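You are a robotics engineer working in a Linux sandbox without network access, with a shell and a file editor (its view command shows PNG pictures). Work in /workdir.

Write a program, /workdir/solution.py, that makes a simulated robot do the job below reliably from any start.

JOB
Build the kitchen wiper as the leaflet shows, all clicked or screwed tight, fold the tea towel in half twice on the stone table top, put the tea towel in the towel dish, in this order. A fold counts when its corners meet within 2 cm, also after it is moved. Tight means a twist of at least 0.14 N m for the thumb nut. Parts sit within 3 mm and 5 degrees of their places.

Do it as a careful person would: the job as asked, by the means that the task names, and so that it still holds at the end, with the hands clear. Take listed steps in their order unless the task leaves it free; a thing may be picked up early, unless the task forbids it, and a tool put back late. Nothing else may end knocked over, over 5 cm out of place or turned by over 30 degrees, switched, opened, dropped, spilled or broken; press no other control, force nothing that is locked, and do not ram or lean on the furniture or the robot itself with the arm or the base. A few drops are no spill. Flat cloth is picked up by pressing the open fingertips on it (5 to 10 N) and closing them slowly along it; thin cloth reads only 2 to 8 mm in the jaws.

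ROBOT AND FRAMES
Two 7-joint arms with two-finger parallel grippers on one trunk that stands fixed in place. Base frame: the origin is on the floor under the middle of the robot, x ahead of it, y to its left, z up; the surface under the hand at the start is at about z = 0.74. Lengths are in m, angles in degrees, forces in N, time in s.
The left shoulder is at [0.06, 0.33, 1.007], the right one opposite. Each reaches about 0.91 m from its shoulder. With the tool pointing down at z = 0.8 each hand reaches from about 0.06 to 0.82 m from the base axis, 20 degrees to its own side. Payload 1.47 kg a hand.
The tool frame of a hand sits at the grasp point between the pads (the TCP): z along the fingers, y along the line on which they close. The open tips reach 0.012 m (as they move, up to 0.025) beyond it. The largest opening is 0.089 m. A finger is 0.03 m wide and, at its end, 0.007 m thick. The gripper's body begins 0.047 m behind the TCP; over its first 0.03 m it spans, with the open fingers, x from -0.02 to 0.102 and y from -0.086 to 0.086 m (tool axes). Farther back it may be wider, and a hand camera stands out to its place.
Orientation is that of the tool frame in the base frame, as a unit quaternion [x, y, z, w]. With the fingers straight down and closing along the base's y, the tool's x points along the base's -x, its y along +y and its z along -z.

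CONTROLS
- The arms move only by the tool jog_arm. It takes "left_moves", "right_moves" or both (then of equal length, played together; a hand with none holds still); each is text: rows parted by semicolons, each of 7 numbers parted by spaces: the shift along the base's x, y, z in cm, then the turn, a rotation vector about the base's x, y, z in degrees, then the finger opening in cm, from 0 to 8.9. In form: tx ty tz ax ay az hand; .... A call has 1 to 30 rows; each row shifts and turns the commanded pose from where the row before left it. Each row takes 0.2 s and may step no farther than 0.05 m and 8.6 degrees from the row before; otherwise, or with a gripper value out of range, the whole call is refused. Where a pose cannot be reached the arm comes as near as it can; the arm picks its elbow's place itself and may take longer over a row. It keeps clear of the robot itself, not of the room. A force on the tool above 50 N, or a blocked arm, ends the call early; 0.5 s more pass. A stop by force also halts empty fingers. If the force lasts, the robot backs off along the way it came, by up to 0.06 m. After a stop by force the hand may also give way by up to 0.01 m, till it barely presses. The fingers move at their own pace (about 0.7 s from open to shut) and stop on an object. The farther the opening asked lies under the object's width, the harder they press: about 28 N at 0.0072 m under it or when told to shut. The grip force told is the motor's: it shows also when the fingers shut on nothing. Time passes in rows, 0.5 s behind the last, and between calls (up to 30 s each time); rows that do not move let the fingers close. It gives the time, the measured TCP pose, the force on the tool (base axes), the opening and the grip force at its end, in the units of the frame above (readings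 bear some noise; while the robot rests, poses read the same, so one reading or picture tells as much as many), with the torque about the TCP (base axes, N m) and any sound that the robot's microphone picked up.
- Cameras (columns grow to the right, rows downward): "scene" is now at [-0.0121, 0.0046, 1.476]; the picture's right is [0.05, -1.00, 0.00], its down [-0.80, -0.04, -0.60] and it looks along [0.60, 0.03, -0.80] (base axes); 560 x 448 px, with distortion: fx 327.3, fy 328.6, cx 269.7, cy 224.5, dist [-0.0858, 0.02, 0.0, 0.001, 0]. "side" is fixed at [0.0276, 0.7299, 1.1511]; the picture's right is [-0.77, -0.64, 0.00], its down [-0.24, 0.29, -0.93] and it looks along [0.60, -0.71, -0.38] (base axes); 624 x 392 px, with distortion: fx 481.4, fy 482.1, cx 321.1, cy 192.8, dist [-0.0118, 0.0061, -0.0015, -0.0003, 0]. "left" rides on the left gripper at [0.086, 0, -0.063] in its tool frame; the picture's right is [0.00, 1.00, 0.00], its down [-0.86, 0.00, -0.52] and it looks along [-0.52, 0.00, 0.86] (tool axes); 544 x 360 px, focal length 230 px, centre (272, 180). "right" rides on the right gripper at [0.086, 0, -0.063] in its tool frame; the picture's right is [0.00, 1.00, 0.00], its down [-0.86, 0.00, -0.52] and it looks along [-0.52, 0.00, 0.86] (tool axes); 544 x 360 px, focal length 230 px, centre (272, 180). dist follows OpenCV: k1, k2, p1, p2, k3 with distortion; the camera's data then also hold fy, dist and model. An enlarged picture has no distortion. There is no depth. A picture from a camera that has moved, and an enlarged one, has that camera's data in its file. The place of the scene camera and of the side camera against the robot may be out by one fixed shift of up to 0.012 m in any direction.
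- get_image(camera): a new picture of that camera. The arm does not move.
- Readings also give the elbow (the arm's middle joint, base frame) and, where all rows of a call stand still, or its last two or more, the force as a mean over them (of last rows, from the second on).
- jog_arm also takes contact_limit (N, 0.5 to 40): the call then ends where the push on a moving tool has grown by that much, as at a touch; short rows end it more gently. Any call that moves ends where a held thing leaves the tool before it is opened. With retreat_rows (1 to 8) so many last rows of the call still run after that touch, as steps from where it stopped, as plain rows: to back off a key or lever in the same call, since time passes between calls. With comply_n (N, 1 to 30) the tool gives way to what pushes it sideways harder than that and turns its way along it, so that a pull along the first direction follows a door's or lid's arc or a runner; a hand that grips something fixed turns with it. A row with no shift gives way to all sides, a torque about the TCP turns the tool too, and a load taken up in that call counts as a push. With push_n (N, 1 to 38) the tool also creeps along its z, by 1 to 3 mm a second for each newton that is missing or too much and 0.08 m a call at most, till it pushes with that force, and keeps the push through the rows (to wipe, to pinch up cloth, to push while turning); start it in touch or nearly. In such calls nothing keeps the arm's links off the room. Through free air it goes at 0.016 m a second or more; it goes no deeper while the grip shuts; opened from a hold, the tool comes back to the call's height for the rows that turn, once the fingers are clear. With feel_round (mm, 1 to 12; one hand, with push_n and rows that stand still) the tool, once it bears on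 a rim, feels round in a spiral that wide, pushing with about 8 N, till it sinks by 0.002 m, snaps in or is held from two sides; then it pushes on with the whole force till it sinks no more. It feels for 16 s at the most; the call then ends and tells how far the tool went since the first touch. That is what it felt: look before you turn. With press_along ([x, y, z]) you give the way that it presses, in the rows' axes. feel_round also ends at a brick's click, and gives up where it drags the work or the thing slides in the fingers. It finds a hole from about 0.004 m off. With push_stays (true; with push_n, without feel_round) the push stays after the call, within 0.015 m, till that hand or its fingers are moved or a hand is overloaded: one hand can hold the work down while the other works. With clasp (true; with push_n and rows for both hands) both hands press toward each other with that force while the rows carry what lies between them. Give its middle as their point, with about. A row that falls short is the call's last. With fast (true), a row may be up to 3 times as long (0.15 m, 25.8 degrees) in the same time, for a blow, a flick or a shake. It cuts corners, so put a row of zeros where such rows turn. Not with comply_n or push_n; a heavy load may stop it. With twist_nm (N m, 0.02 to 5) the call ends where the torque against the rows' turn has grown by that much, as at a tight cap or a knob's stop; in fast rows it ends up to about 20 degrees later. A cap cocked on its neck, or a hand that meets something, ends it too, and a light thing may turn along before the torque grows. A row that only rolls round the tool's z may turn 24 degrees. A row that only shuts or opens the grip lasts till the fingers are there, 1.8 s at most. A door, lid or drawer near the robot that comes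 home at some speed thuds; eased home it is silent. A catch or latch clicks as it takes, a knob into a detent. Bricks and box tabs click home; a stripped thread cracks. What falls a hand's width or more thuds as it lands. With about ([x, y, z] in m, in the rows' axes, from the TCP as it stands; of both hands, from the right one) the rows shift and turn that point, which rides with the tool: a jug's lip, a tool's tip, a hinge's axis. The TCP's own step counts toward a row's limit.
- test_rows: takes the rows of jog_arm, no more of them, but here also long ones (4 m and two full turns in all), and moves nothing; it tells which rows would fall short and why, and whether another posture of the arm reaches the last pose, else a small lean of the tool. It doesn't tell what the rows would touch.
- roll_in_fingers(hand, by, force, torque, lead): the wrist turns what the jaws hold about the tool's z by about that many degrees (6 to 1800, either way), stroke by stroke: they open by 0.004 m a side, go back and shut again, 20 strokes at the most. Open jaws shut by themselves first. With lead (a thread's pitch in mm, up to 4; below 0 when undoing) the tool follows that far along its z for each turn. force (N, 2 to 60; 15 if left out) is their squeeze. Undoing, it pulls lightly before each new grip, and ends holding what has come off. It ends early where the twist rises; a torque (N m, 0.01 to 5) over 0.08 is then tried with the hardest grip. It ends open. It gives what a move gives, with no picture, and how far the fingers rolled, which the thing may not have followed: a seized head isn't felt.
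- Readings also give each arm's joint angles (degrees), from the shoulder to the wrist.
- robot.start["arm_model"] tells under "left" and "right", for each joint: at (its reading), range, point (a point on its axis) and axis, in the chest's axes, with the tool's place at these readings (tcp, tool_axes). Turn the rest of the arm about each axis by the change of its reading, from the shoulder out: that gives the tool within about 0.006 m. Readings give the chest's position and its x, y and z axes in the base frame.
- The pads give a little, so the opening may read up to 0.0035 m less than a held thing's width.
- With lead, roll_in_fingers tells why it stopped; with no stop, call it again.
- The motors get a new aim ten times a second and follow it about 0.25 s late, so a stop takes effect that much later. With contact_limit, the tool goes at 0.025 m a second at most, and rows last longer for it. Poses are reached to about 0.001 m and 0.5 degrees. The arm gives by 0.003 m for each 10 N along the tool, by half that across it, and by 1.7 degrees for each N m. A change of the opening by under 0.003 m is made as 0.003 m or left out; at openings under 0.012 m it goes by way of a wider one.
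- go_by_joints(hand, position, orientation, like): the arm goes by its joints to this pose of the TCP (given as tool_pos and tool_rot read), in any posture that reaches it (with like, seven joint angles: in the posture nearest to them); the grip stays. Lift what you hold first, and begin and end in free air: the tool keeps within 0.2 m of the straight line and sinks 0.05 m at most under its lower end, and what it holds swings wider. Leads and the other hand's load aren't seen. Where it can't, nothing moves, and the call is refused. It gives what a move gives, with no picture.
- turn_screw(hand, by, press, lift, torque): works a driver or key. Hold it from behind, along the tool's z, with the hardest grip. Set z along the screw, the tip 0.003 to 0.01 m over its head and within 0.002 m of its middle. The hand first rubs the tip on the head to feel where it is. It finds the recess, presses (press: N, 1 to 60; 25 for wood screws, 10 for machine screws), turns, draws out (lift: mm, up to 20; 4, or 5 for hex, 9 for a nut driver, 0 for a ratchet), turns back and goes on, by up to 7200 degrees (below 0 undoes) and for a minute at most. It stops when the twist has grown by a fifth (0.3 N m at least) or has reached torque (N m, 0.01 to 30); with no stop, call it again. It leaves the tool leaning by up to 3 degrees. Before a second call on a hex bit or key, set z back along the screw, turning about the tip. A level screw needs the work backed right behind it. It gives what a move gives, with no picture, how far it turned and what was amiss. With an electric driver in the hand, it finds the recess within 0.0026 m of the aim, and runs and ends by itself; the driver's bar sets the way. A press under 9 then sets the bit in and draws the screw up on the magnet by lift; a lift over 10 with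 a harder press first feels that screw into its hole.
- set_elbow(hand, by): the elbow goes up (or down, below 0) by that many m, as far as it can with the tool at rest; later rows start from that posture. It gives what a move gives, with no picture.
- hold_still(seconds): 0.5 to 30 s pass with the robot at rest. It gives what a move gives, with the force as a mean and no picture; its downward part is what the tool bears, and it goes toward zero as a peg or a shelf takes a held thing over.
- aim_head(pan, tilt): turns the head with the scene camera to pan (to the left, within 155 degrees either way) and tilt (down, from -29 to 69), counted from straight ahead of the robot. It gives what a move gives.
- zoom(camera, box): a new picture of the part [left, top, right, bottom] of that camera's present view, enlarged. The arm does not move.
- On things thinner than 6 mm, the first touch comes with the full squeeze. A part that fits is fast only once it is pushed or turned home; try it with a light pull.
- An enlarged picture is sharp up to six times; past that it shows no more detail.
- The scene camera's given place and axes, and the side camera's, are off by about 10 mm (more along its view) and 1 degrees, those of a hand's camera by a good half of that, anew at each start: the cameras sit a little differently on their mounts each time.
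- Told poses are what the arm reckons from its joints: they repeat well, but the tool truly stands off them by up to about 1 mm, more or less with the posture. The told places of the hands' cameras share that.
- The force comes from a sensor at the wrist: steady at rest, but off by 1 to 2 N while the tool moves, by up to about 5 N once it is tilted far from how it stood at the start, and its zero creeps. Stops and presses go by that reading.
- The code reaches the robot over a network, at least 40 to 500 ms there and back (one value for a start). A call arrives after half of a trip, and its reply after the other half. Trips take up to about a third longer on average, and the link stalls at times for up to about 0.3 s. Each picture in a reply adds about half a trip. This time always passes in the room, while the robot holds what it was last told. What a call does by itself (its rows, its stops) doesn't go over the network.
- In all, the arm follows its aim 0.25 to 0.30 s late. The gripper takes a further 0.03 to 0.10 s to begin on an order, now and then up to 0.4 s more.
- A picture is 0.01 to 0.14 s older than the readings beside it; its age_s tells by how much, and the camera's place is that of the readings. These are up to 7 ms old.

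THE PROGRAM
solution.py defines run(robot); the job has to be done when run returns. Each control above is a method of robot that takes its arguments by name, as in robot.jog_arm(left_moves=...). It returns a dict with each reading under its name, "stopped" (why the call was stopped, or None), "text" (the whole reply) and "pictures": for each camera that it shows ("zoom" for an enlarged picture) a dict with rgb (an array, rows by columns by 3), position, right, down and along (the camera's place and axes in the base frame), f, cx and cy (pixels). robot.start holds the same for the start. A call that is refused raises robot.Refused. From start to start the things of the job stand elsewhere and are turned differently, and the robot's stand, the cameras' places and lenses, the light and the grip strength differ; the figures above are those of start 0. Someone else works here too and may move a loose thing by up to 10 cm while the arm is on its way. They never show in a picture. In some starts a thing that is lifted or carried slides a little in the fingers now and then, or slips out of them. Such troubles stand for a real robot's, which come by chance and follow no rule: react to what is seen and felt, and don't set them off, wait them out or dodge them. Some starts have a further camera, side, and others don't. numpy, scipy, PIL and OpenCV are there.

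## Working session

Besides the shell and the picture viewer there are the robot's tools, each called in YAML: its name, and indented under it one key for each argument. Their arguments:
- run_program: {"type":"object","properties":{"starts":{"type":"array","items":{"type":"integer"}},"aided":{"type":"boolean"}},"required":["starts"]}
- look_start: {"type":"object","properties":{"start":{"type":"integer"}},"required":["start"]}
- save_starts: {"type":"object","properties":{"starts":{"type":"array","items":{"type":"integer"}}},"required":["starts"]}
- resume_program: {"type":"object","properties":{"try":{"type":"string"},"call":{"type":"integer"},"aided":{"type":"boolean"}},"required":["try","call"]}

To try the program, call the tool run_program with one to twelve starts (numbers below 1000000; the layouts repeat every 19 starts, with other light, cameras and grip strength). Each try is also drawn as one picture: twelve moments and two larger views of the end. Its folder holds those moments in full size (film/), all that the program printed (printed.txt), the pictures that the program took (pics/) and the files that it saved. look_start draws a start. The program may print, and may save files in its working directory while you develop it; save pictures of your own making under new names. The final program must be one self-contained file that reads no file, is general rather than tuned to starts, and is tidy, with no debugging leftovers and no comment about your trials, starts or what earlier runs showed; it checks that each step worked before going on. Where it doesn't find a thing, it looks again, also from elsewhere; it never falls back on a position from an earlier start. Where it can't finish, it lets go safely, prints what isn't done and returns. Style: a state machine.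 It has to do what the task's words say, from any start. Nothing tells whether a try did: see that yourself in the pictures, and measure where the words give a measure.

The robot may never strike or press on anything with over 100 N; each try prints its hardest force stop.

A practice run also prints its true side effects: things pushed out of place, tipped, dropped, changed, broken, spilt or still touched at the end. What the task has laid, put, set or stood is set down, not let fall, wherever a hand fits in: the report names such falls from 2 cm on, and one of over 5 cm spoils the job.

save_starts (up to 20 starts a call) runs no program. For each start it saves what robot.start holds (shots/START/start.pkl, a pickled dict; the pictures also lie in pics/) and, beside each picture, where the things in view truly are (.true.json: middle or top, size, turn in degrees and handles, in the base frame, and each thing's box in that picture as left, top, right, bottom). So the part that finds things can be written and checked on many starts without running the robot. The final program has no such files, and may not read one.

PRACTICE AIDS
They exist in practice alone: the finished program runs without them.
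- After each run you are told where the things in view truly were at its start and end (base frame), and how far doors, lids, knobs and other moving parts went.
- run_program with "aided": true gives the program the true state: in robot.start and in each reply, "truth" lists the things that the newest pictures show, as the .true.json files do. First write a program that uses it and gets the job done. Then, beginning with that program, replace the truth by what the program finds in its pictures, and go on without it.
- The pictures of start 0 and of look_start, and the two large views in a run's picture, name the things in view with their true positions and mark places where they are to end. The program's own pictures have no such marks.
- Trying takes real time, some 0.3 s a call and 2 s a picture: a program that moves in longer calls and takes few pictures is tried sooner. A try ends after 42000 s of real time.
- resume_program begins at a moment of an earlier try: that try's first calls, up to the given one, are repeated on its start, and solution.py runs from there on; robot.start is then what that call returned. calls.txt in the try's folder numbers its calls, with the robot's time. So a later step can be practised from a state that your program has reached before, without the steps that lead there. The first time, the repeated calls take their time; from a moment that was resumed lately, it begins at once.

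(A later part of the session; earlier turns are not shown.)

run_program:
  starts: [156,160,174,176,177,178,180,186,187,189,190,191]

```text
start 156: the program ran to its end; ended at 1267 s after 824 calls; force stops 0; side effects: none; picture: runs/081_start156/film.png
truly, at the start (base frame, m): wiper head middle [0.558, 0.114, 0.757], turned -83.0 degrees; rubber strip middle [0.426, 0.118, 0.746], turned -89.0 degrees; clamp bar middle [0.715, 0.242, 0.744], turned 83.0 degrees; wiper handle middle [0.553, 0.381, 0.754], turned -79.0 degrees; black button middle [0.572, 0.474, 0.745], turned 122.0 degrees; black button middle [0.578, 0.556, 0.745], turned 140.0 degrees; black button middle [0.473, 0.282, 0.745], turned -49.0 degrees; black button middle [0.816, 0.242, 0.745], turned 91.0 degrees; thumb nut middle [0.778, 0.163, 0.746], turned 134.0 degrees; thumb nut middle [0.641, 0.157, 0.746], turned -105.0 degrees; grip pad middle [0.721, 0.058, 0.745], turned 46.0 degrees; grip pad middle [0.641, -0.015, 0.745], turned 100.0 degrees; hanging eyelet middle [0.532, 0.555, 0.749], turned 177.0 degrees; tea towel middle [0.654, -0.125, 0.755], its own corners [[0.601, -0.039, 0.741], [0.57, -0.086, 0.741], [0.709, -0.267, 0.741], [0.703, -0.142, 0.759]], 38% lying open; stone table top top [0.74, 0.0, 0.74], turned -90.0 degrees; towel dish top [0.697, -0.456, 0.744], turned -106.0 degrees
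truly, at the end (base frame, m): wiper head middle [0.63, 0.491, 0.757], turned -121.0 degrees; rubber strip middle [0.635, 0.489, 0.753], turned 60.0 degrees; clamp bar middle [0.631, 0.491, 0.755], turned 60.0 degrees; wiper handle middle [0.549, 0.537, 0.755], turned 60.0 degrees; black button middle [0.665, 0.549, 0.765], turned 132.0 degrees; black button middle [0.575, 0.398, 0.765], turned 129.0 degrees; black button middle [0.596, 0.432, 0.765], turned -19.0 degrees; black button middle [0.686, 0.584, 0.765], turned 91.0 degrees; thumb nut middle [0.643, 0.511, 0.77], turned 161.0 degrees; thumb nut middle [0.618, 0.47, 0.77], turned -71.0 degrees; grip pad middle [0.542, 0.542, 0.769], turned 86.0 degrees; grip pad middle [0.511, 0.56, 0.769], turned 150.0 degrees; hanging eyelet middle [0.469, 0.584, 0.756], turned -177.0 degrees; tea towel middle [0.695, -0.453, 0.748], its own corners [[0.619, -0.383, 0.747], [0.621, -0.384, 0.745], [0.62, -0.379, 0.748], [0.616, -0.386, 0.749]], 27% lying open; stone table top top [0.74, 0.0, 0.74], turned -90.0 degrees; towel dish top [0.697, -0.456, 0.744], turned -106.0 degrees
The wiper is built, and the folded tea towel lies in its dish.

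start 160: the program ran to its end; ended at 1603 s after 881 calls; force stops 0; side effects: none; picture: runs/081_start160/film.png
truly, at the start (base frame, m): wiper head middle [0.48, 0.143, 0.757], turned -89.0 degrees; rubber strip middle [0.402, 0.177, 0.746], turned -92.0 degrees; clamp bar middle [0.687, 0.152, 0.744], turned 92.0 degrees; wiper handle middle [0.51, 0.399, 0.754], turned -84.0 degrees; black button middle [0.683, 0.49, 0.745], turned -168.0 degrees; black button middle [0.574, 0.176, 0.745], turned 87.0 degrees; black button middle [0.567, 0.588, 0.745], turned -33.0 degrees; black button middle [0.737, 0.389, 0.745], turned 56.0 degrees; thumb nut middle [0.63, 0.481, 0.746], turned 169.0 degrees; thumb nut middle [0.779, 0.116, 0.746], turned -171.0 degrees; grip pad middle [0.737, 0.434, 0.745], turned 96.0 degrees; grip pad middle [0.613, 0.042, 0.745], turned -41.0 degrees; hanging eyelet middle [0.687, 0.37, 0.749], turned -77.0 degrees; tea towel middle [0.595, -0.085, 0.755], its own corners [[0.547, 0.016, 0.741], [0.515, -0.055, 0.741], [0.659, -0.236, 0.741], [0.716, -0.056, 0.741]], 41% lying open; stone table top top [0.69, 0.05, 0.74], turned -90.0 degrees; towel dish top [0.633, -0.375, 0.744], turned -99.0 degrees
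truly, at the end (base frame, m): wiper head middle [0.519, 0.49, 0.757], turned -30.0 degrees; rubber strip middle [0.518, 0.486, 0.753], turned -29.0 degrees; clamp bar middle [0.52, 0.49, 0.755], turned 151.0 degrees; wiper handle middle [0.567, 0.57, 0.755], turned -30.0 degrees; black button middle [0.425, 0.543, 0.765], turned -128.0 degrees; black button middle [0.46, 0.523, 0.765], turned 145.0 degrees; black button middle [0.613, 0.436, 0.765], turned -33.0 degrees; black button middle [0.578, 0.456, 0.765], turned 55.0 degrees; thumb nut middle [0.498, 0.502, 0.77], turned -157.0 degrees; thumb nut middle [0.54, 0.478, 0.77], turned -122.0 degrees; grip pad middle [0.589, 0.608, 0.769], turned 87.0 degrees; grip pad middle [0.571, 0.577, 0.769], turned 20.0 degrees; hanging eyelet middle [0.613, 0.65, 0.756], turned -50.0 degrees; tea towel middle [0.63, -0.372, 0.748], its own corners [[0.557, -0.303, 0.747], [0.557, -0.302, 0.745], [0.553, -0.303, 0.749], [0.551, -0.305, 0.747]], 27% lying open; stone table top top [0.69, 0.05, 0.74], turned -90.0 degrees; towel dish top [0.633, -0.375, 0.744], turned -99.0 degrees
The wiper is built, and the folded tea towel lies in its dish.

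start 174: the program ran to its end; ended at 1676 s after 881 calls; force stops 0; side effects: none; picture: runs/081_start174/film.png
truly, at the start (base frame, m): wiper head middle [0.421, 0.115, 0.757], turned -90.0 degrees; rubber strip middle [0.361, 0.15, 0.746], turned -90.0 degrees; clamp bar middle [0.574, 0.152, 0.744], turned -82.0 degrees; wiper handle middle [0.456, 0.377, 0.754], turned -86.0 degrees; black button middle [0.368, 0.477, 0.745], turned 75.0 degrees; black button middle [0.509, 0.242, 0.745], turned -174.0 degrees; black button middle [0.687, 0.379, 0.745], turned 129.0 degrees; black button middle [0.308, 0.106, 0.745], turned 1.0 degrees; thumb nut middle [0.638, 0.428, 0.746], turned 131.0 degrees; thumb nut middle [0.637, 0.216, 0.746], turned -91.0 degrees; grip pad middle [0.708, 0.172, 0.745], turned 66.0 degrees; grip pad middle [0.476, 0.072, 0.745], turned 89.0 degrees; hanging eyelet middle [0.56, 0.54, 0.749], turned -153.0 degrees; tea towel middle [0.55, -0.116, 0.755], its own corners [[0.525, -0.025, 0.741], [0.486, -0.098, 0.741], [0.62, -0.236, 0.741], [0.649, -0.071, 0.741]], 37% lying open; stone table top top [0.64, 0.0, 0.74], turned -90.0 degrees; towel dish top [0.527, -0.444, 0.744], turned -98.0 degrees
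truly, at the end (base frame, m): wiper head middle [0.547, 0.476, 0.757], turned -45.0 degrees; rubber strip middle [0.544, 0.474, 0.753], turned -44.0 degrees; clamp bar middle [0.548, 0.476, 0.755], turned -45.0 degrees; wiper handle middle [0.614, 0.542, 0.755], turned -45.0 degrees; black button middle [0.47, 0.552, 0.765], turned 80.0 degrees; black button middle [0.595, 0.429, 0.765], turned -148.0 degrees; black button middle [0.624, 0.4, 0.765], turned 134.0 degrees; black button middle [0.499, 0.524, 0.765], turned 67.0 degrees; thumb nut middle [0.564, 0.459, 0.77], turned 140.0 degrees; thumb nut middle [0.53, 0.493, 0.77], turned -50.0 degrees; grip pad middle [0.645, 0.573, 0.769], turned 41.0 degrees; grip pad middle [0.619, 0.547, 0.769], turned 144.0 degrees; hanging eyelet middle [0.679, 0.607, 0.756], turned -147.0 degrees; tea towel middle [0.524, -0.439, 0.748], its own corners [[0.446, -0.371, 0.751], [0.444, -0.374, 0.75], [0.447, -0.369, 0.747], [0.45, -0.37, 0.745]], 27% lying open; stone table top top [0.64, 0.0, 0.74], turned -90.0 degrees; towel dish top [0.527, -0.444, 0.744], turned -98.0 degrees
Setback in SPREAD_TOWEL: the right hand did not pinch up the towel.
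Setback in LOOK_AT_TOWEL: jog_arm was refused: row 1 steps farther than a row can; nothing moved.
The wiper is built, and the folded tea towel lies in its dish.

start 176: the program ran to its end; ended at 1355 s after 837 calls; force stops 0; side effects: none; picture: runs/081_start176/film.png
truly, at the start (base frame, m): wiper head middle [0.446, 0.073, 0.757], turned -94.0 degrees; rubber strip middle [0.345, -0.047, 0.746], turned -75.0 degrees; clamp bar middle [0.598, 0.036, 0.744], turned -81.0 degrees; wiper handle middle [0.428, 0.288, 0.754], turned -88.0 degrees; black button middle [0.367, 0.421, 0.745], turned -46.0 degrees; black button middle [0.341, 0.124, 0.745], turned -37.0 degrees; black button middle [0.694, 0.105, 0.745], turned -165.0 degrees; black button middle [0.59, 0.402, 0.745], turned 100.0 degrees; thumb nut middle [0.66, 0.146, 0.746], turned -90.0 degrees; thumb nut middle [0.637, 0.356, 0.746], turned -6.0 degrees; grip pad middle [0.51, 0.056, 0.745], turned 51.0 degrees; grip pad middle [0.68, 0.033, 0.745], turned -161.0 degrees; hanging eyelet middle [0.55, 0.412, 0.749], turned 122.0 degrees; tea towel middle [0.612, -0.17, 0.754], its own corners [[0.564, -0.081, 0.741], [0.553, -0.192, 0.744], [0.633, -0.351, 0.741], [0.732, -0.162, 0.741]], 42% lying open; stone table top top [0.64, -0.05, 0.74], turned -90.0 degrees; towel dish top [0.6, -0.483, 0.744], turned -89.0 degrees
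truly, at the end (base frame, m): wiper head middle [0.429, 0.385, 0.757], turned -1.0 degrees; rubber strip middle [0.429, 0.381, 0.753], turned -1.0 degrees; clamp bar middle [0.428, 0.385, 0.755], turned -1.0 degrees; wiper handle middle [0.428, 0.478, 0.755], turned 0.0 degrees; black button middle [0.537, 0.384, 0.765], turned -24.0 degrees; black button middle [0.361, 0.386, 0.765], turned 72.0 degrees; black button middle [0.497, 0.384, 0.765], turned -146.0 degrees; black button middle [0.321, 0.386, 0.765], turned 179.0 degrees; thumb nut middle [0.405, 0.385, 0.77], turned -9.0 degrees; thumb nut middle [0.453, 0.385, 0.77], turned 42.0 degrees; grip pad middle [0.428, 0.486, 0.769], turned 141.0 degrees; grip pad middle [0.427, 0.522, 0.769], turned -11.0 degrees; hanging eyelet middle [0.427, 0.571, 0.756], turned 169.0 degrees; tea towel middle [0.598, -0.484, 0.748], its own corners [[0.512, -0.426, 0.746], [0.516, -0.425, 0.745], [0.51, -0.429, 0.749], [0.511, -0.429, 0.747]], 26% lying open; stone table top top [0.64, -0.05, 0.74], turned -90.0 degrees; towel dish top [0.6, -0.483, 0.744], turned -89.0 degrees
Setback in TAKE_PART: the fingers missed the black button.
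Setback in FIT_PART: the black button does not sit well in the fingers.
The wiper is built, and the folded tea towel lies in its dish.

start 177: the program ran to its end; ended at 1814 s after 1089 calls; force stops 0; side effects: none; picture: runs/081_start177/film.png
truly, at the start (base frame, m): wiper head middle [0.381, 0.098, 0.757], turned 94.0 degrees; rubber strip middle [0.311, 0.15, 0.746], turned -90.0 degrees; clamp bar middle [0.536, 0.048, 0.744], turned 89.0 degrees; wiper handle middle [0.462, 0.379, 0.754], turned -92.0 degrees; black button middle [0.578, 0.269, 0.745], turned -177.0 degrees; black button middle [0.315, 0.471, 0.745], turned 37.0 degrees; black button middle [0.312, 0.308, 0.745], turned 93.0 degrees; black button middle [0.659, 0.348, 0.745], turned -73.0 degrees; thumb nut middle [0.661, 0.491, 0.746], turned 47.0 degrees; thumb nut middle [0.298, 0.386, 0.746], turned -62.0 degrees; grip pad middle [0.251, 0.221, 0.745], turned -22.0 degrees; grip pad middle [0.521, 0.231, 0.745], turned 87.0 degrees; hanging eyelet middle [0.622, 0.299, 0.749], turned 33.0 degrees; tea towel middle [0.495, -0.135, 0.755], its own corners [[0.447, -0.034, 0.741], [0.415, -0.105, 0.741], [0.559, -0.286, 0.741], [0.616, -0.106, 0.741]], 41% lying open; stone table top top [0.59, 0.0, 0.74], turned -90.0 degrees; towel dish top [0.483, -0.445, 0.744], turned -84.0 degrees
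truly, at the end (base frame, m): wiper head middle [0.513, 0.477, 0.757], turned 135.0 degrees; rubber strip middle [0.51, 0.473, 0.753], turned -45.0 degrees; clamp bar middle [0.512, 0.477, 0.755], turned 135.0 degrees; wiper handle middle [0.579, 0.542, 0.755], turned -45.0 degrees; black button middle [0.561, 0.429, 0.765], turned -172.0 degrees; black button middle [0.589, 0.4, 0.765], turned 2.0 degrees; black button middle [0.464, 0.525, 0.765], turned 119.0 degrees; black button middle [0.436, 0.553, 0.765], turned -88.0 degrees; thumb nut middle [0.529, 0.46, 0.77], turned 35.0 degrees; thumb nut middle [0.496, 0.494, 0.77], turned -59.0 degrees; grip pad middle [0.61, 0.573, 0.769], turned 23.0 degrees; grip pad middle [0.585, 0.548, 0.769], turned 111.0 degrees; hanging eyelet middle [0.644, 0.607, 0.756], turned 54.0 degrees; tea towel middle [0.478, -0.442, 0.748], its own corners [[0.392, -0.384, 0.753], [0.39, -0.386, 0.747], [0.392, -0.385, 0.746], [0.396, -0.383, 0.745]], 27% lying open; stone table top top [0.59, 0.0, 0.74], turned -90.0 degrees; towel dish top [0.483, -0.445, 0.744], turned -84.0 degrees
The wiper is built, and the folded tea towel lies in its dish.

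start 178: the program ran to its end; ended at 1663 s after 991 calls; force stops 0; side effects: none; picture: runs/081_start178/film.png
truly, at the start (base frame, m): wiper head middle [0.52, -0.029, 0.757], turned -94.0 degrees; rubber strip middle [0.443, -0.21, 0.746], turned -87.0 degrees; clamp bar middle [0.647, -0.012, 0.744], turned 82.0 degrees; wiper handle middle [0.562, 0.199, 0.754], turned -71.0 degrees; black button middle [0.751, 0.202, 0.745], turned 143.0 degrees; black button middle [0.7, 0.334, 0.745], turned -82.0 degrees; black button middle [0.74, 0.166, 0.745], turned 11.0 degrees; black button middle [0.35, 0.061, 0.745], turned 160.0 degrees; thumb nut middle [0.395, 0.18, 0.746], turned -156.0 degrees; thumb nut middle [0.725, 0.29, 0.746], turned 53.0 degrees; grip pad middle [0.412, 0.096, 0.745], turned 39.0 degrees; grip pad middle [0.745, -0.141, 0.745], turned -175.0 degrees; hanging eyelet middle [0.73, 0.051, 0.749], turned -124.0 degrees; tea towel middle [0.595, -0.285, 0.755], its own corners [[0.547, -0.184, 0.741], [0.515, -0.255, 0.741], [0.659, -0.436, 0.741], [0.716, -0.257, 0.741]], 41% lying open; stone table top top [0.69, -0.15, 0.74], turned -90.0 degrees; towel dish top [0.607, -0.598, 0.744], turned -81.0 degrees
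truly, at the end (base frame, m): wiper head middle [0.55, 0.37, 0.757], turned -90.0 degrees; rubber strip middle [0.546, 0.37, 0.753], turned -90.0 degrees; clamp bar middle [0.549, 0.37, 0.755], turned 90.0 degrees; wiper handle middle [0.643, 0.369, 0.755], turned -90.0 degrees; black button middle [0.549, 0.478, 0.765], turned -175.0 degrees; black button middle [0.55, 0.302, 0.765], turned -93.0 degrees; black button middle [0.55, 0.262, 0.765], turned -51.0 degrees; black button middle [0.549, 0.438, 0.765], turned -150.0 degrees; thumb nut middle [0.55, 0.394, 0.77], turned -62.0 degrees; thumb nut middle [0.55, 0.346, 0.77], turned 47.0 degrees; grip pad middle [0.651, 0.369, 0.769], turned 70.0 degrees; grip pad middle [0.687, 0.369, 0.769], turned -145.0 degrees; hanging eyelet middle [0.735, 0.368, 0.756], turned -105.0 degrees; tea towel middle [0.603, -0.599, 0.748], its own corners [[0.514, -0.548, 0.758], [0.514, -0.551, 0.756], [0.513, -0.547, 0.748], [0.517, -0.545, 0.745]], 27% lying open; stone table top top [0.69, -0.15, 0.74], turned -90.0 degrees; towel dish top [0.607, -0.598, 0.744], turned -81.0 degrees
The wiper is built, and the folded tea towel lies in its dish.

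start 180: the program ran to its end; ended at 1850 s after 1024 calls; force stops 0; side effects: none; picture: runs/081_start180/film.png
truly, at the start (base frame, m): wiper head middle [0.526, -0.05, 0.757], turned -93.0 degrees; rubber strip middle [0.461, 0.0, 0.746], turned -90.0 degrees; clamp bar middle [0.763, -0.115, 0.744], turned 22.0 degrees; wiper handle middle [0.52, 0.289, 0.754], turned 19.0 degrees; black button middle [0.421, 0.147, 0.745], turned 153.0 degrees; black button middle [0.415, 0.192, 0.745], turned 102.0 degrees; black button middle [0.601, -0.056, 0.745], turned 106.0 degrees; black button middle [0.637, 0.082, 0.745], turned -97.0 degrees; thumb nut middle [0.741, 0.029, 0.746], turned 137.0 degrees; thumb nut middle [0.398, 0.056, 0.746], turned -14.0 degrees; grip pad middle [0.701, 0.247, 0.745], turned 154.0 degrees; grip pad middle [0.641, -0.012, 0.745], turned 147.0 degrees; hanging eyelet middle [0.761, 0.23, 0.749], turned 116.0 degrees; tea towel middle [0.645, -0.285, 0.755], its own corners [[0.597, -0.184, 0.741], [0.565, -0.255, 0.741], [0.709, -0.436, 0.741], [0.766, -0.257, 0.741]], 41% lying open; stone table top top [0.74, -0.15, 0.74], turned -90.0 degrees; towel dish top [0.63, -0.602, 0.744], turned -74.0 degrees
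truly, at the end (base frame, m): wiper head middle [0.541, 0.37, 0.757], turned -90.0 degrees; rubber strip middle [0.536, 0.37, 0.753], turned -90.0 degrees; clamp bar middle [0.541, 0.37, 0.755], turned 90.0 degrees; wiper handle middle [0.635, 0.368, 0.755], turned -90.0 degrees; black button middle [0.541, 0.302, 0.765], turned 173.0 degrees; black button middle [0.541, 0.438, 0.765], turned -161.0 degrees; black button middle [0.541, 0.262, 0.765], turned 125.0 degrees; black button middle [0.54, 0.478, 0.765], turned -67.0 degrees; thumb nut middle [0.541, 0.346, 0.77], turned 158.0 degrees; thumb nut middle [0.541, 0.394, 0.77], turned 27.0 degrees; grip pad middle [0.643, 0.368, 0.769], turned 153.0 degrees; grip pad middle [0.679, 0.368, 0.769], turned 178.0 degrees; hanging eyelet middle [0.727, 0.368, 0.756], turned -179.0 degrees; tea towel middle [0.631, -0.605, 0.748], its own corners [[0.538, -0.559, 0.746], [0.541, -0.558, 0.745], [0.537, -0.562, 0.748], [0.535, -0.564, 0.747]], 27% lying open; stone table top top [0.74, -0.15, 0.74], turned -90.0 degrees; towel dish top [0.63, -0.602, 0.744], turned -74.0 degrees
Setback in TAKE_PART: the clamp bar slipped out of the fingers.
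The wiper is built, and the folded tea towel lies in its dish.

start 186: the program ran to its end; ended at 1528 s after 872 calls; force stops 0; side effects: none; picture: runs/081_start186/film.png
truly, at the start (base frame, m): wiper head middle [0.697, 0.095, 0.757], turned 99.0 degrees; rubber strip middle [0.371, 0.091, 0.746], turned -99.0 degrees; clamp bar middle [0.576, 0.107, 0.744], turned -86.0 degrees; wiper handle middle [0.459, 0.368, 0.754], turned -81.0 degrees; black button middle [0.315, 0.318, 0.745], turned -3.0 degrees; black button middle [0.357, 0.273, 0.745], turned 80.0 degrees; black button middle [0.686, 0.329, 0.745], turned -122.0 degrees; black button middle [0.451, 0.449, 0.745], turned -37.0 degrees; thumb nut middle [0.721, 0.253, 0.746], turned 43.0 degrees; thumb nut middle [0.611, 0.485, 0.746], turned 117.0 degrees; grip pad middle [0.506, 0.207, 0.745], turned 86.0 degrees; grip pad middle [0.467, 0.0, 0.745], turned 9.0 degrees; hanging eyelet middle [0.608, 0.271, 0.749], turned -113.0 degrees; tea towel middle [0.555, -0.108, 0.754], its own corners [[0.509, -0.024, 0.741], [0.474, -0.07, 0.741], [0.613, -0.257, 0.741], [0.673, -0.074, 0.741]], 40% lying open; stone table top top [0.64, 0.0, 0.74], turned -90.0 degrees; towel dish top [0.515, -0.453, 0.744], turned -107.0 degrees
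truly, at the end (base frame, m): wiper head middle [0.503, 0.491, 0.757], turned 121.0 degrees; rubber strip middle [0.5, 0.489, 0.753], turned -59.0 degrees; clamp bar middle [0.503, 0.49, 0.755], turned -59.0 degrees; wiper handle middle [0.584, 0.538, 0.755], turned -60.0 degrees; black button middle [0.538, 0.432, 0.765], turned -2.0 degrees; black button middle [0.469, 0.549, 0.765], turned 109.0 degrees; black button middle [0.448, 0.584, 0.765], turned -92.0 degrees; black button middle [0.558, 0.398, 0.765], turned -57.0 degrees; thumb nut middle [0.491, 0.511, 0.77], turned 1.0 degrees; thumb nut middle [0.515, 0.47, 0.77], turned 103.0 degrees; grip pad middle [0.591, 0.542, 0.769], turned 107.0 degrees; grip pad middle [0.622, 0.56, 0.769], turned 65.0 degrees; hanging eyelet middle [0.663, 0.584, 0.756], turned -78.0 degrees; tea towel middle [0.511, -0.449, 0.748], its own corners [[0.44, -0.373, 0.747], [0.44, -0.375, 0.745], [0.439, -0.374, 0.751], [0.433, -0.382, 0.748]], 27% lying open; stone table top top [0.64, 0.0, 0.74], turned -90.0 degrees; towel dish top [0.515, -0.453, 0.744], turned -107.0 degrees
Setback in TAKE_PART: the grip pad is no longer where it was.
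Setback in TAKE_PART: the fingers missed the hanging eyelet.
The wiper is built, and the folded tea towel lies in its dish.

start 187: the program ran to its end; ended at 1295 s after 770 calls; force stops 0; side effects: none; picture: runs/081_start187/film.png
truly, at the start (base frame, m): wiper head middle [0.45, 0.135, 0.757], turned -90.0 degrees; rubber strip middle [0.38, 0.081, 0.746], turned -83.0 degrees; clamp bar middle [0.63, 0.113, 0.744], turned -94.0 degrees; wiper handle middle [0.503, 0.353, 0.754], turned -90.0 degrees; black button middle [0.355, 0.54, 0.745], turned -107.0 degrees; black button middle [0.357, 0.403, 0.745], turned 57.0 degrees; black button middle [0.556, 0.456, 0.745], turned 22.0 degrees; black button middle [0.388, 0.476, 0.745], turned 69.0 degrees; thumb nut middle [0.349, 0.28, 0.746], turned 142.0 degrees; thumb nut middle [0.514, 0.075, 0.746], turned 85.0 degrees; grip pad middle [0.621, -0.039, 0.745], turned 74.0 degrees; grip pad middle [0.562, 0.107, 0.745], turned 92.0 degrees; hanging eyelet middle [0.559, 0.222, 0.749], turned 80.0 degrees; tea towel middle [0.545, -0.135, 0.755], its own corners [[0.497, -0.034, 0.741], [0.465, -0.105, 0.741], [0.609, -0.286, 0.741], [0.666, -0.107, 0.741]], 41% lying open; stone table top top [0.64, 0.0, 0.74], turned -90.0 degrees; towel dish top [0.495, -0.45, 0.744], turned -111.0 degrees
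truly, at the end (base frame, m): wiper head middle [0.563, 0.476, 0.757], turned -45.0 degrees; rubber strip middle [0.56, 0.473, 0.753], turned -45.0 degrees; clamp bar middle [0.562, 0.476, 0.755], turned -45.0 degrees; wiper handle middle [0.629, 0.541, 0.755], turned -45.0 degrees; black button middle [0.639, 0.399, 0.765], turned -133.0 degrees; black button middle [0.515, 0.524, 0.765], turned 72.0 degrees; black button middle [0.611, 0.427, 0.765], turned 16.0 degrees; black button middle [0.487, 0.552, 0.765], turned 84.0 degrees; thumb nut middle [0.58, 0.459, 0.77], turned 153.0 degrees; thumb nut middle [0.546, 0.493, 0.77], turned 142.0 degrees; grip pad middle [0.66, 0.572, 0.769], turned 129.0 degrees; grip pad middle [0.635, 0.547, 0.769], turned 137.0 degrees; hanging eyelet middle [0.694, 0.606, 0.756], turned 105.0 degrees; tea towel middle [0.493, -0.446, 0.748], its own corners [[0.421, -0.368, 0.747], [0.427, -0.369, 0.746], [0.427, -0.368, 0.752], [0.417, -0.375, 0.748]], 27% lying open; stone table top top [0.64, 0.0, 0.74], turned -90.0 degrees; towel dish top [0.495, -0.45, 0.744], turned -111.0 degrees
Setback in FOLD_CROSSWISE: the fingers did not catch both layers of the towel evenly.
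The wiper is built, and the folded tea towel lies in its dish.

start 189: the program ran to its end; ended at 1486 s after 900 calls; force stops 0; side effects: none; picture: runs/081_start189/film.png
truly, at the start (base frame, m): wiper head middle [0.462, 0.137, 0.757], turned -94.0 degrees; rubber strip middle [0.362, 0.084, 0.746], turned -98.0 degrees; clamp bar middle [0.626, 0.127, 0.744], turned -95.0 degrees; wiper handle middle [0.365, 0.358, 0.754], turned 83.0 degrees; black button middle [0.534, 0.505, 0.745], turned -64.0 degrees; black button middle [0.322, 0.524, 0.745], turned -104.0 degrees; black button middle [0.703, 0.374, 0.745], turned -15.0 degrees; black button middle [0.705, 0.239, 0.745], turned -72.0 degrees; thumb nut middle [0.45, 0.553, 0.746], turned -97.0 degrees; thumb nut middle [0.445, 0.444, 0.746], turned 38.0 degrees; grip pad middle [0.376, 0.277, 0.745], turned -169.0 degrees; grip pad middle [0.69, 0.176, 0.745], turned -177.0 degrees; hanging eyelet middle [0.7, 0.306, 0.749], turned -42.0 degrees; tea towel middle [0.559, -0.119, 0.754], its own corners [[0.511, -0.022, 0.741], [0.471, -0.084, 0.741], [0.634, -0.244, 0.742], [0.639, -0.157, 0.769]], 41% lying open; stone table top top [0.64, 0.0, 0.74], turned -90.0 degrees; towel dish top [0.569, -0.433, 0.744], turned -93.0 degrees
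truly, at the end (base frame, m): wiper head middle [0.517, 0.476, 0.757], turned -45.0 degrees; rubber strip middle [0.514, 0.473, 0.753], turned -45.0 degrees; clamp bar middle [0.517, 0.475, 0.755], turned -45.0 degrees; wiper handle middle [0.583, 0.542, 0.755], turned -45.0 degrees; black button middle [0.441, 0.552, 0.765], turned -49.0 degrees; black button middle [0.593, 0.399, 0.765], turned -129.0 degrees; black button middle [0.565, 0.427, 0.765], turned -39.0 degrees; black button middle [0.469, 0.524, 0.765], turned -98.0 degrees; thumb nut middle [0.534, 0.459, 0.77], turned -122.0 degrees; thumb nut middle [0.5, 0.492, 0.77], turned 60.0 degrees; grip pad middle [0.614, 0.573, 0.769], turned -143.0 degrees; grip pad middle [0.588, 0.547, 0.769], turned -132.0 degrees; hanging eyelet middle [0.648, 0.607, 0.756], turned -61.0 degrees; tea towel middle [0.566, -0.428, 0.748], its own corners [[0.485, -0.363, 0.755], [0.483, -0.367, 0.755], [0.484, -0.363, 0.747], [0.486, -0.364, 0.745]], 27% lying open; stone table top top [0.64, 0.0, 0.74], turned -90.0 degrees; towel dish top [0.569, -0.433, 0.744], turned -93.0 degrees
The wiper is built, and the folded tea towel lies in its dish.

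start 190: the program ran to its end; ended at 1556 s after 979 calls; force stops 0; side effects: none; picture: runs/081_start190/film.png
truly, at the start (base frame, m): wiper head middle [0.528, 0.066, 0.757], turned -94.0 degrees; rubber strip middle [0.434, 0.007, 0.746], turned -94.0 degrees; clamp bar middle [0.619, 0.106, 0.744], turned -87.0 degrees; wiper handle middle [0.509, 0.285, 0.754], turned -90.0 degrees; black button middle [0.369, 0.381, 0.745], turned -173.0 degrees; black button middle [0.664, 0.275, 0.745], turned 106.0 degrees; black button middle [0.707, 0.175, 0.745], turned 51.0 degrees; black button middle [0.523, 0.363, 0.745], turned 169.0 degrees; thumb nut middle [0.752, 0.057, 0.746], turned -149.0 degrees; thumb nut middle [0.64, 0.366, 0.746], turned -103.0 degrees; grip pad middle [0.424, 0.201, 0.745], turned 94.0 degrees; grip pad middle [0.356, 0.295, 0.745], turned 170.0 degrees; hanging eyelet middle [0.541, 0.407, 0.749], turned 43.0 degrees; tea towel middle [0.564, -0.167, 0.753], its own corners [[0.527, -0.095, 0.741], [0.486, -0.145, 0.741], [0.627, -0.311, 0.741], [0.654, -0.108, 0.741]], 36% lying open; stone table top top [0.69, -0.05, 0.74], turned -90.0 degrees; towel dish top [0.526, -0.503, 0.744], turned -99.0 degrees
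truly, at the end (base frame, m): wiper head middle [0.477, 0.386, 0.757], turned -1.0 degrees; rubber strip middle [0.477, 0.382, 0.753], turned 0.0 degrees; clamp bar middle [0.477, 0.385, 0.755], turned 0.0 degrees; wiper handle middle [0.477, 0.479, 0.755], turned 0.0 degrees; black button middle [0.409, 0.386, 0.765], turned -64.0 degrees; black button middle [0.369, 0.387, 0.765], turned -134.0 degrees; black button middle [0.585, 0.385, 0.765], turned 160.0 degrees; black button middle [0.545, 0.385, 0.765], turned -92.0 degrees; thumb nut middle [0.501, 0.385, 0.77], turned -43.0 degrees; thumb nut middle [0.453, 0.386, 0.77], turned -1.0 degrees; grip pad middle [0.477, 0.523, 0.769], turned -156.0 degrees; grip pad middle [0.477, 0.487, 0.769], turned -100.0 degrees; hanging eyelet middle [0.477, 0.571, 0.756], turned 125.0 degrees; tea towel middle [0.521, -0.498, 0.748], its own corners [[0.443, -0.429, 0.749], [0.444, -0.429, 0.747], [0.447, -0.427, 0.752], [0.438, -0.437, 0.748]], 27% lying open; stone table top top [0.69, -0.05, 0.74], turned -90.0 degrees; towel dish top [0.526, -0.503, 0.744], turned -99.0 degrees
Setback in FIT_PART: the grip pad does not go on.
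The wiper is built, and the folded tea towel lies in its dish.

start 191: the program ran to its end; ended at 1754 s after 905 calls; force stops 0; side effects: none; picture: runs/081_start191/film.png
truly, at the start (base frame, m): wiper head middle [0.579, 0.058, 0.757], turned -89.0 degrees; rubber strip middle [0.491, 0.081, 0.746], turned -91.0 degrees; clamp bar middle [0.764, 0.085, 0.744], turned 93.0 degrees; wiper handle middle [0.609, 0.285, 0.754], turned -90.0 degrees; black button middle [0.568, 0.351, 0.745], turned 80.0 degrees; black button middle [0.687, 0.19, 0.745], turned -49.0 degrees; black button middle [0.67, 0.437, 0.745], turned 49.0 degrees; black button middle [0.529, 0.427, 0.745], turned -136.0 degrees; thumb nut middle [0.712, -0.081, 0.746], turned -93.0 degrees; thumb nut middle [0.577, 0.416, 0.746], turned -127.0 degrees; grip pad middle [0.761, 0.407, 0.745], turned -36.0 degrees; grip pad middle [0.67, 0.031, 0.745], turned -132.0 degrees; hanging eyelet middle [0.652, 0.11, 0.749], turned -34.0 degrees; tea towel middle [0.695, -0.185, 0.755], its own corners [[0.647, -0.084, 0.741], [0.615, -0.155, 0.741], [0.759, -0.336, 0.741], [0.816, -0.157, 0.741]], 41% lying open; stone table top top [0.79, -0.05, 0.74], turned -90.0 degrees; towel dish top [0.683, -0.497, 0.744], turned -88.0 degrees
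truly, at the end (base frame, m): wiper head middle [0.59, 0.55, 0.757], turned -2.0 degrees; rubber strip middle [0.59, 0.555, 0.753], turned 178.0 degrees; clamp bar middle [0.589, 0.55, 0.755], turned 178.0 degrees; wiper handle middle [0.589, 0.456, 0.755], turned 180.0 degrees; black button middle [0.522, 0.552, 0.765], turned 148.0 degrees; black button middle [0.657, 0.547, 0.765], turned 19.0 degrees; black button middle [0.482, 0.554, 0.765], turned 107.0 degrees; black button middle [0.697, 0.546, 0.765], turned -99.0 degrees; thumb nut middle [0.566, 0.551, 0.77], turned -76.0 degrees; thumb nut middle [0.613, 0.549, 0.77], turned -146.0 degrees; grip pad middle [0.589, 0.412, 0.769], turned -57.0 degrees; grip pad middle [0.589, 0.448, 0.769], turned -143.0 degrees; hanging eyelet middle [0.588, 0.364, 0.756], turned -103.0 degrees; tea towel middle [0.678, -0.499, 0.748], its own corners [[0.591, -0.442, 0.748], [0.594, -0.442, 0.746], [0.59, -0.442, 0.751], [0.59, -0.443, 0.749]], 27% lying open; stone table top top [0.79, -0.05, 0.74], turned -90.0 degrees; towel dish top [0.683, -0.497, 0.744], turned -88.0 degrees
The wiper is built, and the folded tea towel lies in its dish.
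```

View /workdir/runs/081_start174/film.png

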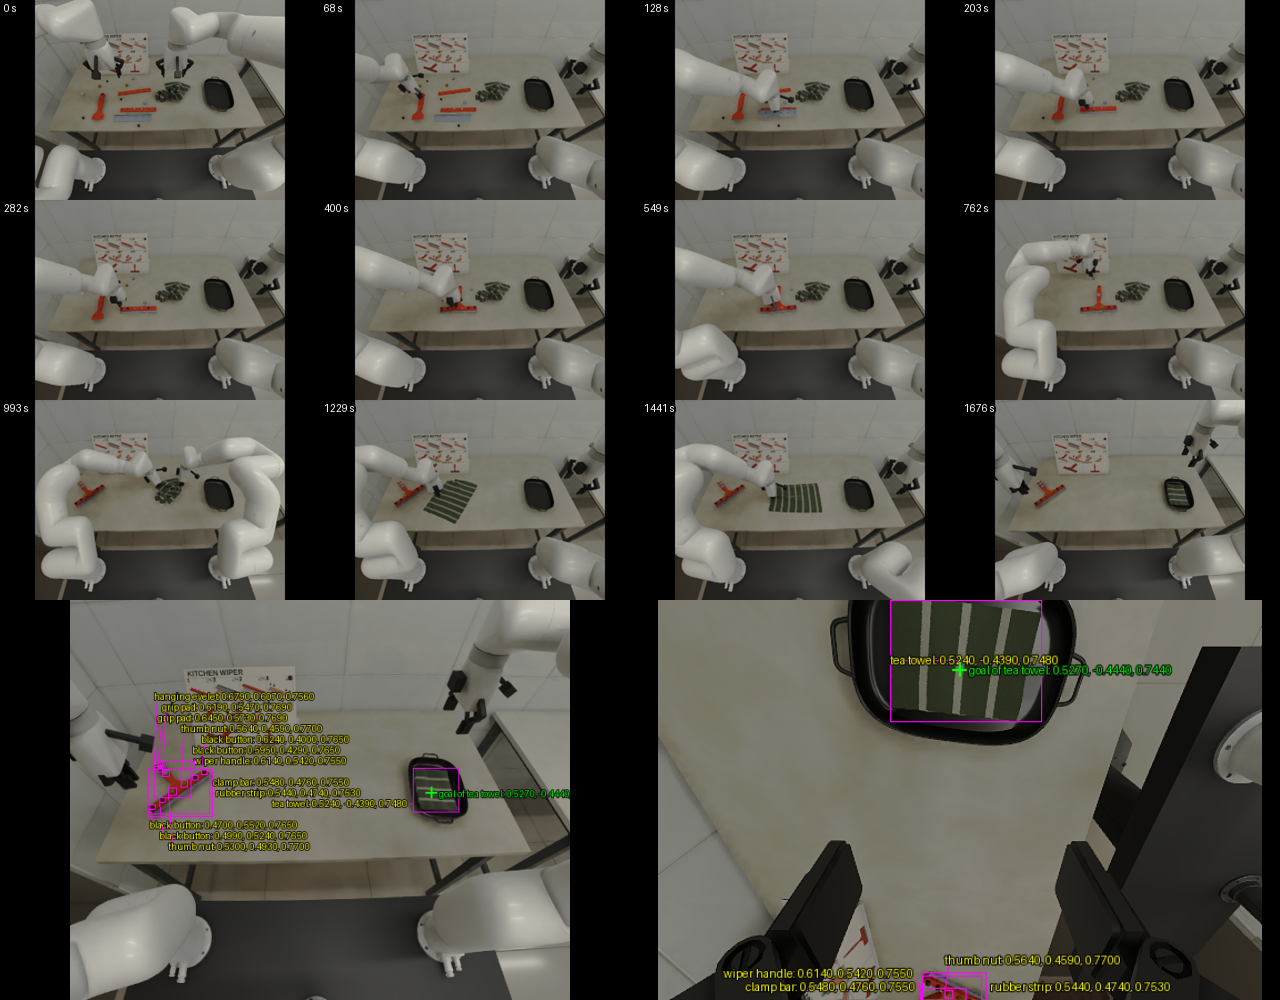

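```bash
cd /workdir; ls runs/081_start174 | head; echo
grep -n -i "refus" runs/081_start174/calls.txt | head; grep -n "TIGHT\|torque=" solution.py | head -20
```

```text
calls.txt
film
film.png
pics
printed.txt
solution.py

1651:SNUG, TIGHT = 0.08, 0.19
1961:            elif self.stroke(40, 2.5, 16, TIGHT):
```

```bash
cd /workdir; cat dev/p0_head.py dev/p1_motion.py
```

```text
"""Build the kitchen wiper, fold the tea towel twice and put it in the towel dish."""
import collections
import enum
import functools
import itertools
import math
import re
from dataclasses import dataclass, field, replace

import cv2
import numpy as np
from scipy import ndimage, optimize, spatial
from scipy.spatial.transform import Rotation

TABLE_Z = 0.74
MM = 0.001
UP = np.array([0.0, 0.0, 1.0])


class Setback(Exception):
    """A step did not work; the state machine may look again and repeat it."""


class Lost(Setback):
    """A part is not where it should be."""


def unit(vector):
    vector = np.asarray(vector, float)
    return vector / max(np.linalg.norm(vector), 1e-12)


def distance(a, b):
    """Distance of two points as seen from above."""
    return math.hypot(a[0] - b[0], a[1] - b[1])


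def wrap(angle, period=360.0):
    return (angle + period / 2) % period - period / 2


def heading(angle):
    return np.array([math.cos(math.radians(angle)), math.sin(math.radians(angle)), 0.0])


def bearing(vector):
    return math.degrees(math.atan2(vector[1], vector[0]))


def at_height(point, z):
    return np.array([point[0], point[1], z])


def turn_z(angle):
    return Rotation.from_euler("z", angle, degrees=True).as_matrix()


def turn_by(rotation_vector):
    return Rotation.from_rotvec(rotation_vector, degrees=True).as_matrix()


def rotation_vector(matrix):
    return Rotation.from_matrix(matrix).as_rotvec(degrees=True)


@dataclass(frozen=True)
class Frame:
    """Place and axes of a thing, a tool or a camera."""

    pos: np.ndarray
    axes: np.ndarray = field(default_factory=lambda: np.eye(3))

    @classmethod
    def level(cls, pos, yaw=0.0):
        return cls(np.array(pos, float), turn_z(yaw))

    @property
    def yaw(self):
        return bearing(self.axes[:, 0])

    @property
    def tilt(self):
        return math.degrees(math.acos(min(1.0, abs(self.axes[2, 2]))))

    def world(self, points):
        return np.asarray(points, float) @ self.axes.T + self.pos

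    def local(self, points):
        return (np.asarray(points, float) - self.pos) @ self.axes

    def inverse(self):
        return Frame(-self.pos @ self.axes, self.axes.T)

    def shifted(self, shift):
        return Frame(self.pos + shift, self.axes)

    def raised(self, height):
        return self.shifted(height * UP)

    def __matmul__(self, other):
        return Frame(self.world(other.pos), self.axes @ other.axes)


# ---------------------------------------------------------------- arms

FINGERS_DOWN = np.diag([-1.0, 1.0, -1.0])
WIDE_OPEN = 0.089
CAMERA_IN_TOOL = np.array([0.086, 0.0, -0.063])
ROW_SHIFT, ROW_TURN, MAX_ROWS = 0.045, 8.0, 30
ROLL_MARGIN, NEAREST, SPARE_REACH = 28.0, 0.21, 0.008
UPPER_ARM, FOREARM, WRIST, HAND = 0.297, 0.351, 0.076, 0.247
GIVE, STRETCH = 0.00047, 0.00012  # m for each N of a push: along the fingers, and outwards


def tool_frame(pos, yaw, lean=(0.0, 0.0, 0.0)):
    """Fingers down, the hand camera looking along `yaw`, then leant by a rotation vector."""
    return Frame(np.array(pos, float), turn_by(lean) @ turn_z(yaw) @ FINGERS_DOWN)


def yaw_and_lean(tool):
    fingers = tool.axes[:, 2]
    lean = unit(np.cross(-UP, fingers)) * math.degrees(math.acos(np.clip(-fingers[2], -1, 1)))
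    return bearing(-(turn_by(-lean) @ tool.axes)[:, 0]), lean


def lean_towards(direction, angle):
    """The lean that points the fingers this far out of the vertical, along a bearing."""
    return angle * heading(direction - 90.0)


def tip_length(opening):
    """How far the fingertips reach beyond the tool's grasp point."""
    return np.interp(opening, [0.0, 0.016, 0.03, 0.048, 0.07, 0.089],
                     [0.0247, 0.025, 0.0246, 0.023, 0.0186, 0.0122])


class Arm:
    """One arm with its gripper. It keeps track of the pose that it was last told."""

    def __init__(self, body, side):
        self.body, self.side = body, side
        self.model = {key: np.array(value, float)
                      for key, value in body.robot.start["arm_model"][side].items()}
        self.chest = Frame(np.array(body.readings["chest position"], float),
                           np.array(body.readings["chest axes"], float).T)
        self.shoulder = self.chest.world(self.model["point"][0])
        self.aim = self.pose
        self.opening = min(self.width, WIDE_OPEN)
        self.is_stuck = False

    def reading(self, name):
        return self.body.readings[f"{self.side}_{name}"]

    @property
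    def pose(self):
        return Frame(np.array(self.reading("tool_pos"), float),
                     Rotation.from_quat(self.reading("tool_rot")).as_matrix())

    @property
    def width(self):
        return self.reading("grip_width")

    @property
    def holds_something(self):
        return self.reading("finger_force") > 2 and self.width > self.opening + 0.5 * MM

    @property
    def force(self):
        return np.array(self.reading("contact_force"), float)

    @property
    def torque(self):
        return np.array(self.reading("torque"), float)

    @property
    def is_contorted(self):
        """Whether the joints have drifted away from the plain posture with the elbow up."""
        _, _, upper_arm, elbow, forearm, wrist, _ = self.reading("joint angles")
        return self.is_stuck or max(abs(upper_arm), abs(forearm)) > 45 or wrist < 5 or elbow < 20

    def azimuth(self, point):
        return bearing(np.asarray(point) - self.shoulder)

    def roll(self, tool):
        """The hand's yaw against the arm's direction; the wrist cannot turn through 0."""
        return (yaw_and_lean(tool)[0] - self.azimuth(tool.world([0, 0, -0.25]))) % 360.0

    def spare_reach(self, tool):
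        """How much farther the arm could stretch at this pose; below 0 it cannot take it."""
        if not ROLL_MARGIN <= self.roll(tool) <= 360.0 - ROLL_MARGIN:
            return -1.0
        fingers = tool.axes[:, 2]
        to_wrist = tool.pos - HAND * fingers - self.shoulder
        along = to_wrist @ fingers
        across = np.linalg.norm(to_wrist - along * fingers) - WRIST
        return UPPER_ARM + FOREARM - math.hypot(along, across)

    def within_reach(self, tool):
        """The pose, drawn towards the shoulder as far as it lies beyond the arm's easy reach."""
        spare = self.spare_reach(tool) - SPARE_REACH
        return tool.shifted(1.3 * spare * heading(self.azimuth(tool.pos))) if -1 < spare < 0 else tool

    def balls(self, tool):
        """Middles of balls that together cover the forearm and the hand, with the elbow up."""
        fingers = tool.axes[:, 2]
        flange = tool.pos - HAND * fingers
        wrist = flange - WRIST * unit(np.cross(np.cross(fingers, flange - self.shoulder), fingers))
        line, length = unit(wrist - self.shoulder), np.linalg.norm(wrist - self.shoulder)
        along = (UPPER_ARM ** 2 - FOREARM ** 2 + length ** 2) / (2 * length)
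        elbow = self.shoulder + along * line + math.sqrt(max(UPPER_ARM ** 2 - along ** 2, 0)) * unit(UP - line[2] * line)
        return np.vstack([np.linspace(elbow, wrist, 7), np.linspace(flange, tool.pos - 0.08 * fingers, 4),
                          tool.world([[0.06, 0, -0.09], [0, 0.008, -0.07], [0, -0.008, -0.07]])])

    def poses_between(self, start, goal, step, least=1):
        (yaw, lean), (goal_yaw, goal_lean) = yaw_and_lean(start), yaw_and_lean(goal)
        turn = wrap(goal_yaw - yaw)
        turn += 360.0 * round((self.roll(goal) - self.roll(start) - turn) / 360.0)
        angle = math.hypot(turn, np.linalg.norm(goal_lean - lean)) * (1 + start.tilt / 200)
        count = max(least, math.ceil(np.linalg.norm(goal.pos - start.pos) / step),
                    math.ceil(angle / ROW_TURN))
        return [tool_frame(start.pos + t * (goal.pos - start.pos), yaw + t * turn,
                           lean + t * (goal_lean - lean))
                for t in np.arange(1, count + 1) / count]

    def path(self, goals, step=ROW_SHIFT):
        """Poses, a row apart, through the goals; each goal is held for a row."""
        poses = [self.aim]
        for goal in goals:
            poses += self.poses_between(poses[-1], goal, step) + [goal]
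        return poses[1:-1]

    def rows(self, poses, openings=None):
        text = []
        for before, after, opening in zip([self.aim] + poses, poses, openings or itertools.repeat(self.opening)):
            numbers = [*100 * (after.pos - before.pos),
                       *rotation_vector(after.axes @ before.axes.T), 100 * opening]
            text.append(" ".join(f"{number:.4f}" for number in numbers))
        return "; ".join(text)

    def move(self, *goals, step=ROW_SHIFT, opening=None, **options):
        if opening is not None:
            self.opening = min(opening, WIDE_OPEN)
        return self.body.play({self: self.path(goals, step)}, **options)

    def stay(self, rows=1, opening=None, **options):
        if opening is not None:
            self.opening = min(opening, WIDE_OPEN)
        return self.body.play({self: [self.aim] * rows}, **options)

    def has_arrived(self, goal, tolerance=0.006):
        """After a move through free air: whether the hand is at its goal. The aim is kept from drifting off."""
        pose = self.pose
        share = 0.3 if np.linalg.norm(pose.pos - self.aim.pos) < 0.006 else 1.0
        self.aim = Frame(self.aim.pos + share * (pose.pos - self.aim.pos),
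                         turn_by(share * rotation_vector(pose.axes @ self.aim.axes.T)) @ self.aim.axes)
        return np.linalg.norm(pose.pos - goal.pos) < tolerance

    def reach(self, *goals, **options):
        """Move through free air, and insist on arriving."""
        for way in (goals, goals[-1:]):
            if self.move(*way, **options)["stopped"]:
                break
            if self.has_arrived(goals[-1]):
                return
        self.is_stuck = True
        raise Setback(f"the {self.side} hand did not get where it was sent")

    def lower(self, goal, limit, step=0.005):
        """Go towards the goal until a touch; returns the height that is left."""
        self.move(goal, step=step, contact_limit=limit)
        return self.pose.pos[2] - goal.pos[2]

    def come_down_to(self, goal):
        """Descend to the goal and make up for what the joints' friction keeps it off."""
        self.reach(goal, step=0.006)
        pose = self.pose
        self.move(Frame(2 * goal.pos - at_height(pose.pos, goal.pos[2]), goal.axes @ pose.axes.T @ goal.axes))

    def drawn_in(self, force):
        """The shift that makes up for how the arm stretches outwards when it pushes down."""
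        return -STRETCH * force * heading(self.azimuth(self.aim.pos))

    def push(self, force, before=0.0, rows=3, **options):
        """Raise the push along the fingers to this force."""
        poses = [self.aim.shifted(self.drawn_in(force - before) * row / rows) for row in range(1, rows + 1)]
        return self.body.play({self: poses}, push_n=force, **options)

    def shut_slowly(self, force, step=0.004):
        """Shut the fingers bit by bit while they push with this force."""
        openings = [*np.arange(self.opening - step, 0.012, -step), 0.0, 0.0]
        moves = self.rows([self.aim] * len(openings), openings)
        self.body.call("jog_arm", push_n=force, **{f"{self.side}_moves": moves})
        self.aim, self.opening = self.pose, 0.0

    def spin(self, angle, rate=23.0, **options):
        """Roll about the fingers, clockwise as seen from above, by `rate` degrees a row."""
        turns = np.linspace(0, angle, math.ceil(abs(angle) / rate) + 1)[1:] if angle else [0.0]
        return self.body.play({self: [self.aim @ Frame.level([0, 0, 0], turn) for turn in turns]}, **options)

    def back_off(self, height):
        """Rise from a push, which leaves the commanded pose an unknown way under the tool."""
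        goal = self.pose.raised(height)
        self.move(self.aim.raised(height))
        self.aim = self.pose
        if goal.pos[2] - self.pose.pos[2] > 3 * MM:
            self.move(goal)

    def take_posture(self, goal):
        """Go to the goal by the joints, into the posture with the elbow up."""
        sign = self.model["axis"][0][2]
        roll = self.roll(goal) - 180.0
        like = [sign * self.azimuth(goal.pos), 0.0, 0.0, 120.0, 0.0, 60.0, -sign * roll]
        self.body.call("go_by_joints", hand=self.side, position=goal.pos.tolist(), like=like,
                       orientation=Rotation.from_matrix(goal.axes).as_quat().tolist())
        self.aim = goal if np.linalg.norm(self.pose.pos - goal.pos) < 3 * MM else self.pose
        self.is_stuck = False


class Body:
    """The robot's controls and its latest readings."""

    def __init__(self, robot):
        self.robot = robot
        self.readings = dict(robot.start)
        self.sounds = []
        self.left, self.right = Arm(self, "left"), Arm(self, "right")
        self.arms = (self.left, self.right)

    def other(self, arm):
        return self.right if arm is self.left else self.left

    def call(self, control, **arguments):
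        try:
            reply = getattr(self.robot, control)(**arguments)
        except self.robot.Refused as refusal:
            raise Setback(f"{control} was refused: {refusal}") from refusal
        self.readings.update(reply)
        self.sounds += re.findall("heard: (.*)", reply["text"])
        return reply

    def move_together(self, stages, step=ROW_SHIFT, **options):
        """Move the arms in step through stages; each stage gives a pose for each of them."""
        paths = {arm: [arm.aim] for arm in stages[0]}
        for stage in stages:
            count = max(len(arm.poses_between(paths[arm][-1], goal, step)) for arm, goal in stage.items())
            for arm, goal in stage.items():
                paths[arm] += arm.poses_between(paths[arm][-1], goal, step, count)
        return self.play({arm: poses[1:] for arm, poses in paths.items()}, **options)

    def play(self, paths, **options):
        """Play a list of poses for one arm or for both, until its end or a stop."""
        length = max(map(len, paths.values()))
        paths = {arm: poses + poses[-1:] * (length - len(poses)) for arm, poses in paths.items()}
        for first in range(0, length, MAX_ROWS):
            parts = {arm: poses[first:first + MAX_ROWS] for arm, poses in paths.items()}
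            moves = {f"{arm.side}_moves": arm.rows(poses) for arm, poses in parts.items()}
            reply = self.call("jog_arm", **moves, **options)
            for arm, poses in parts.items():
                strayed = reply["stopped"] or "push_n" in options or f"{arm.side} hand out of reach" in reply["text"]
                arm.aim = arm.pose if strayed else poses[-1]
            if reply["stopped"]:
                break
        return reply
```

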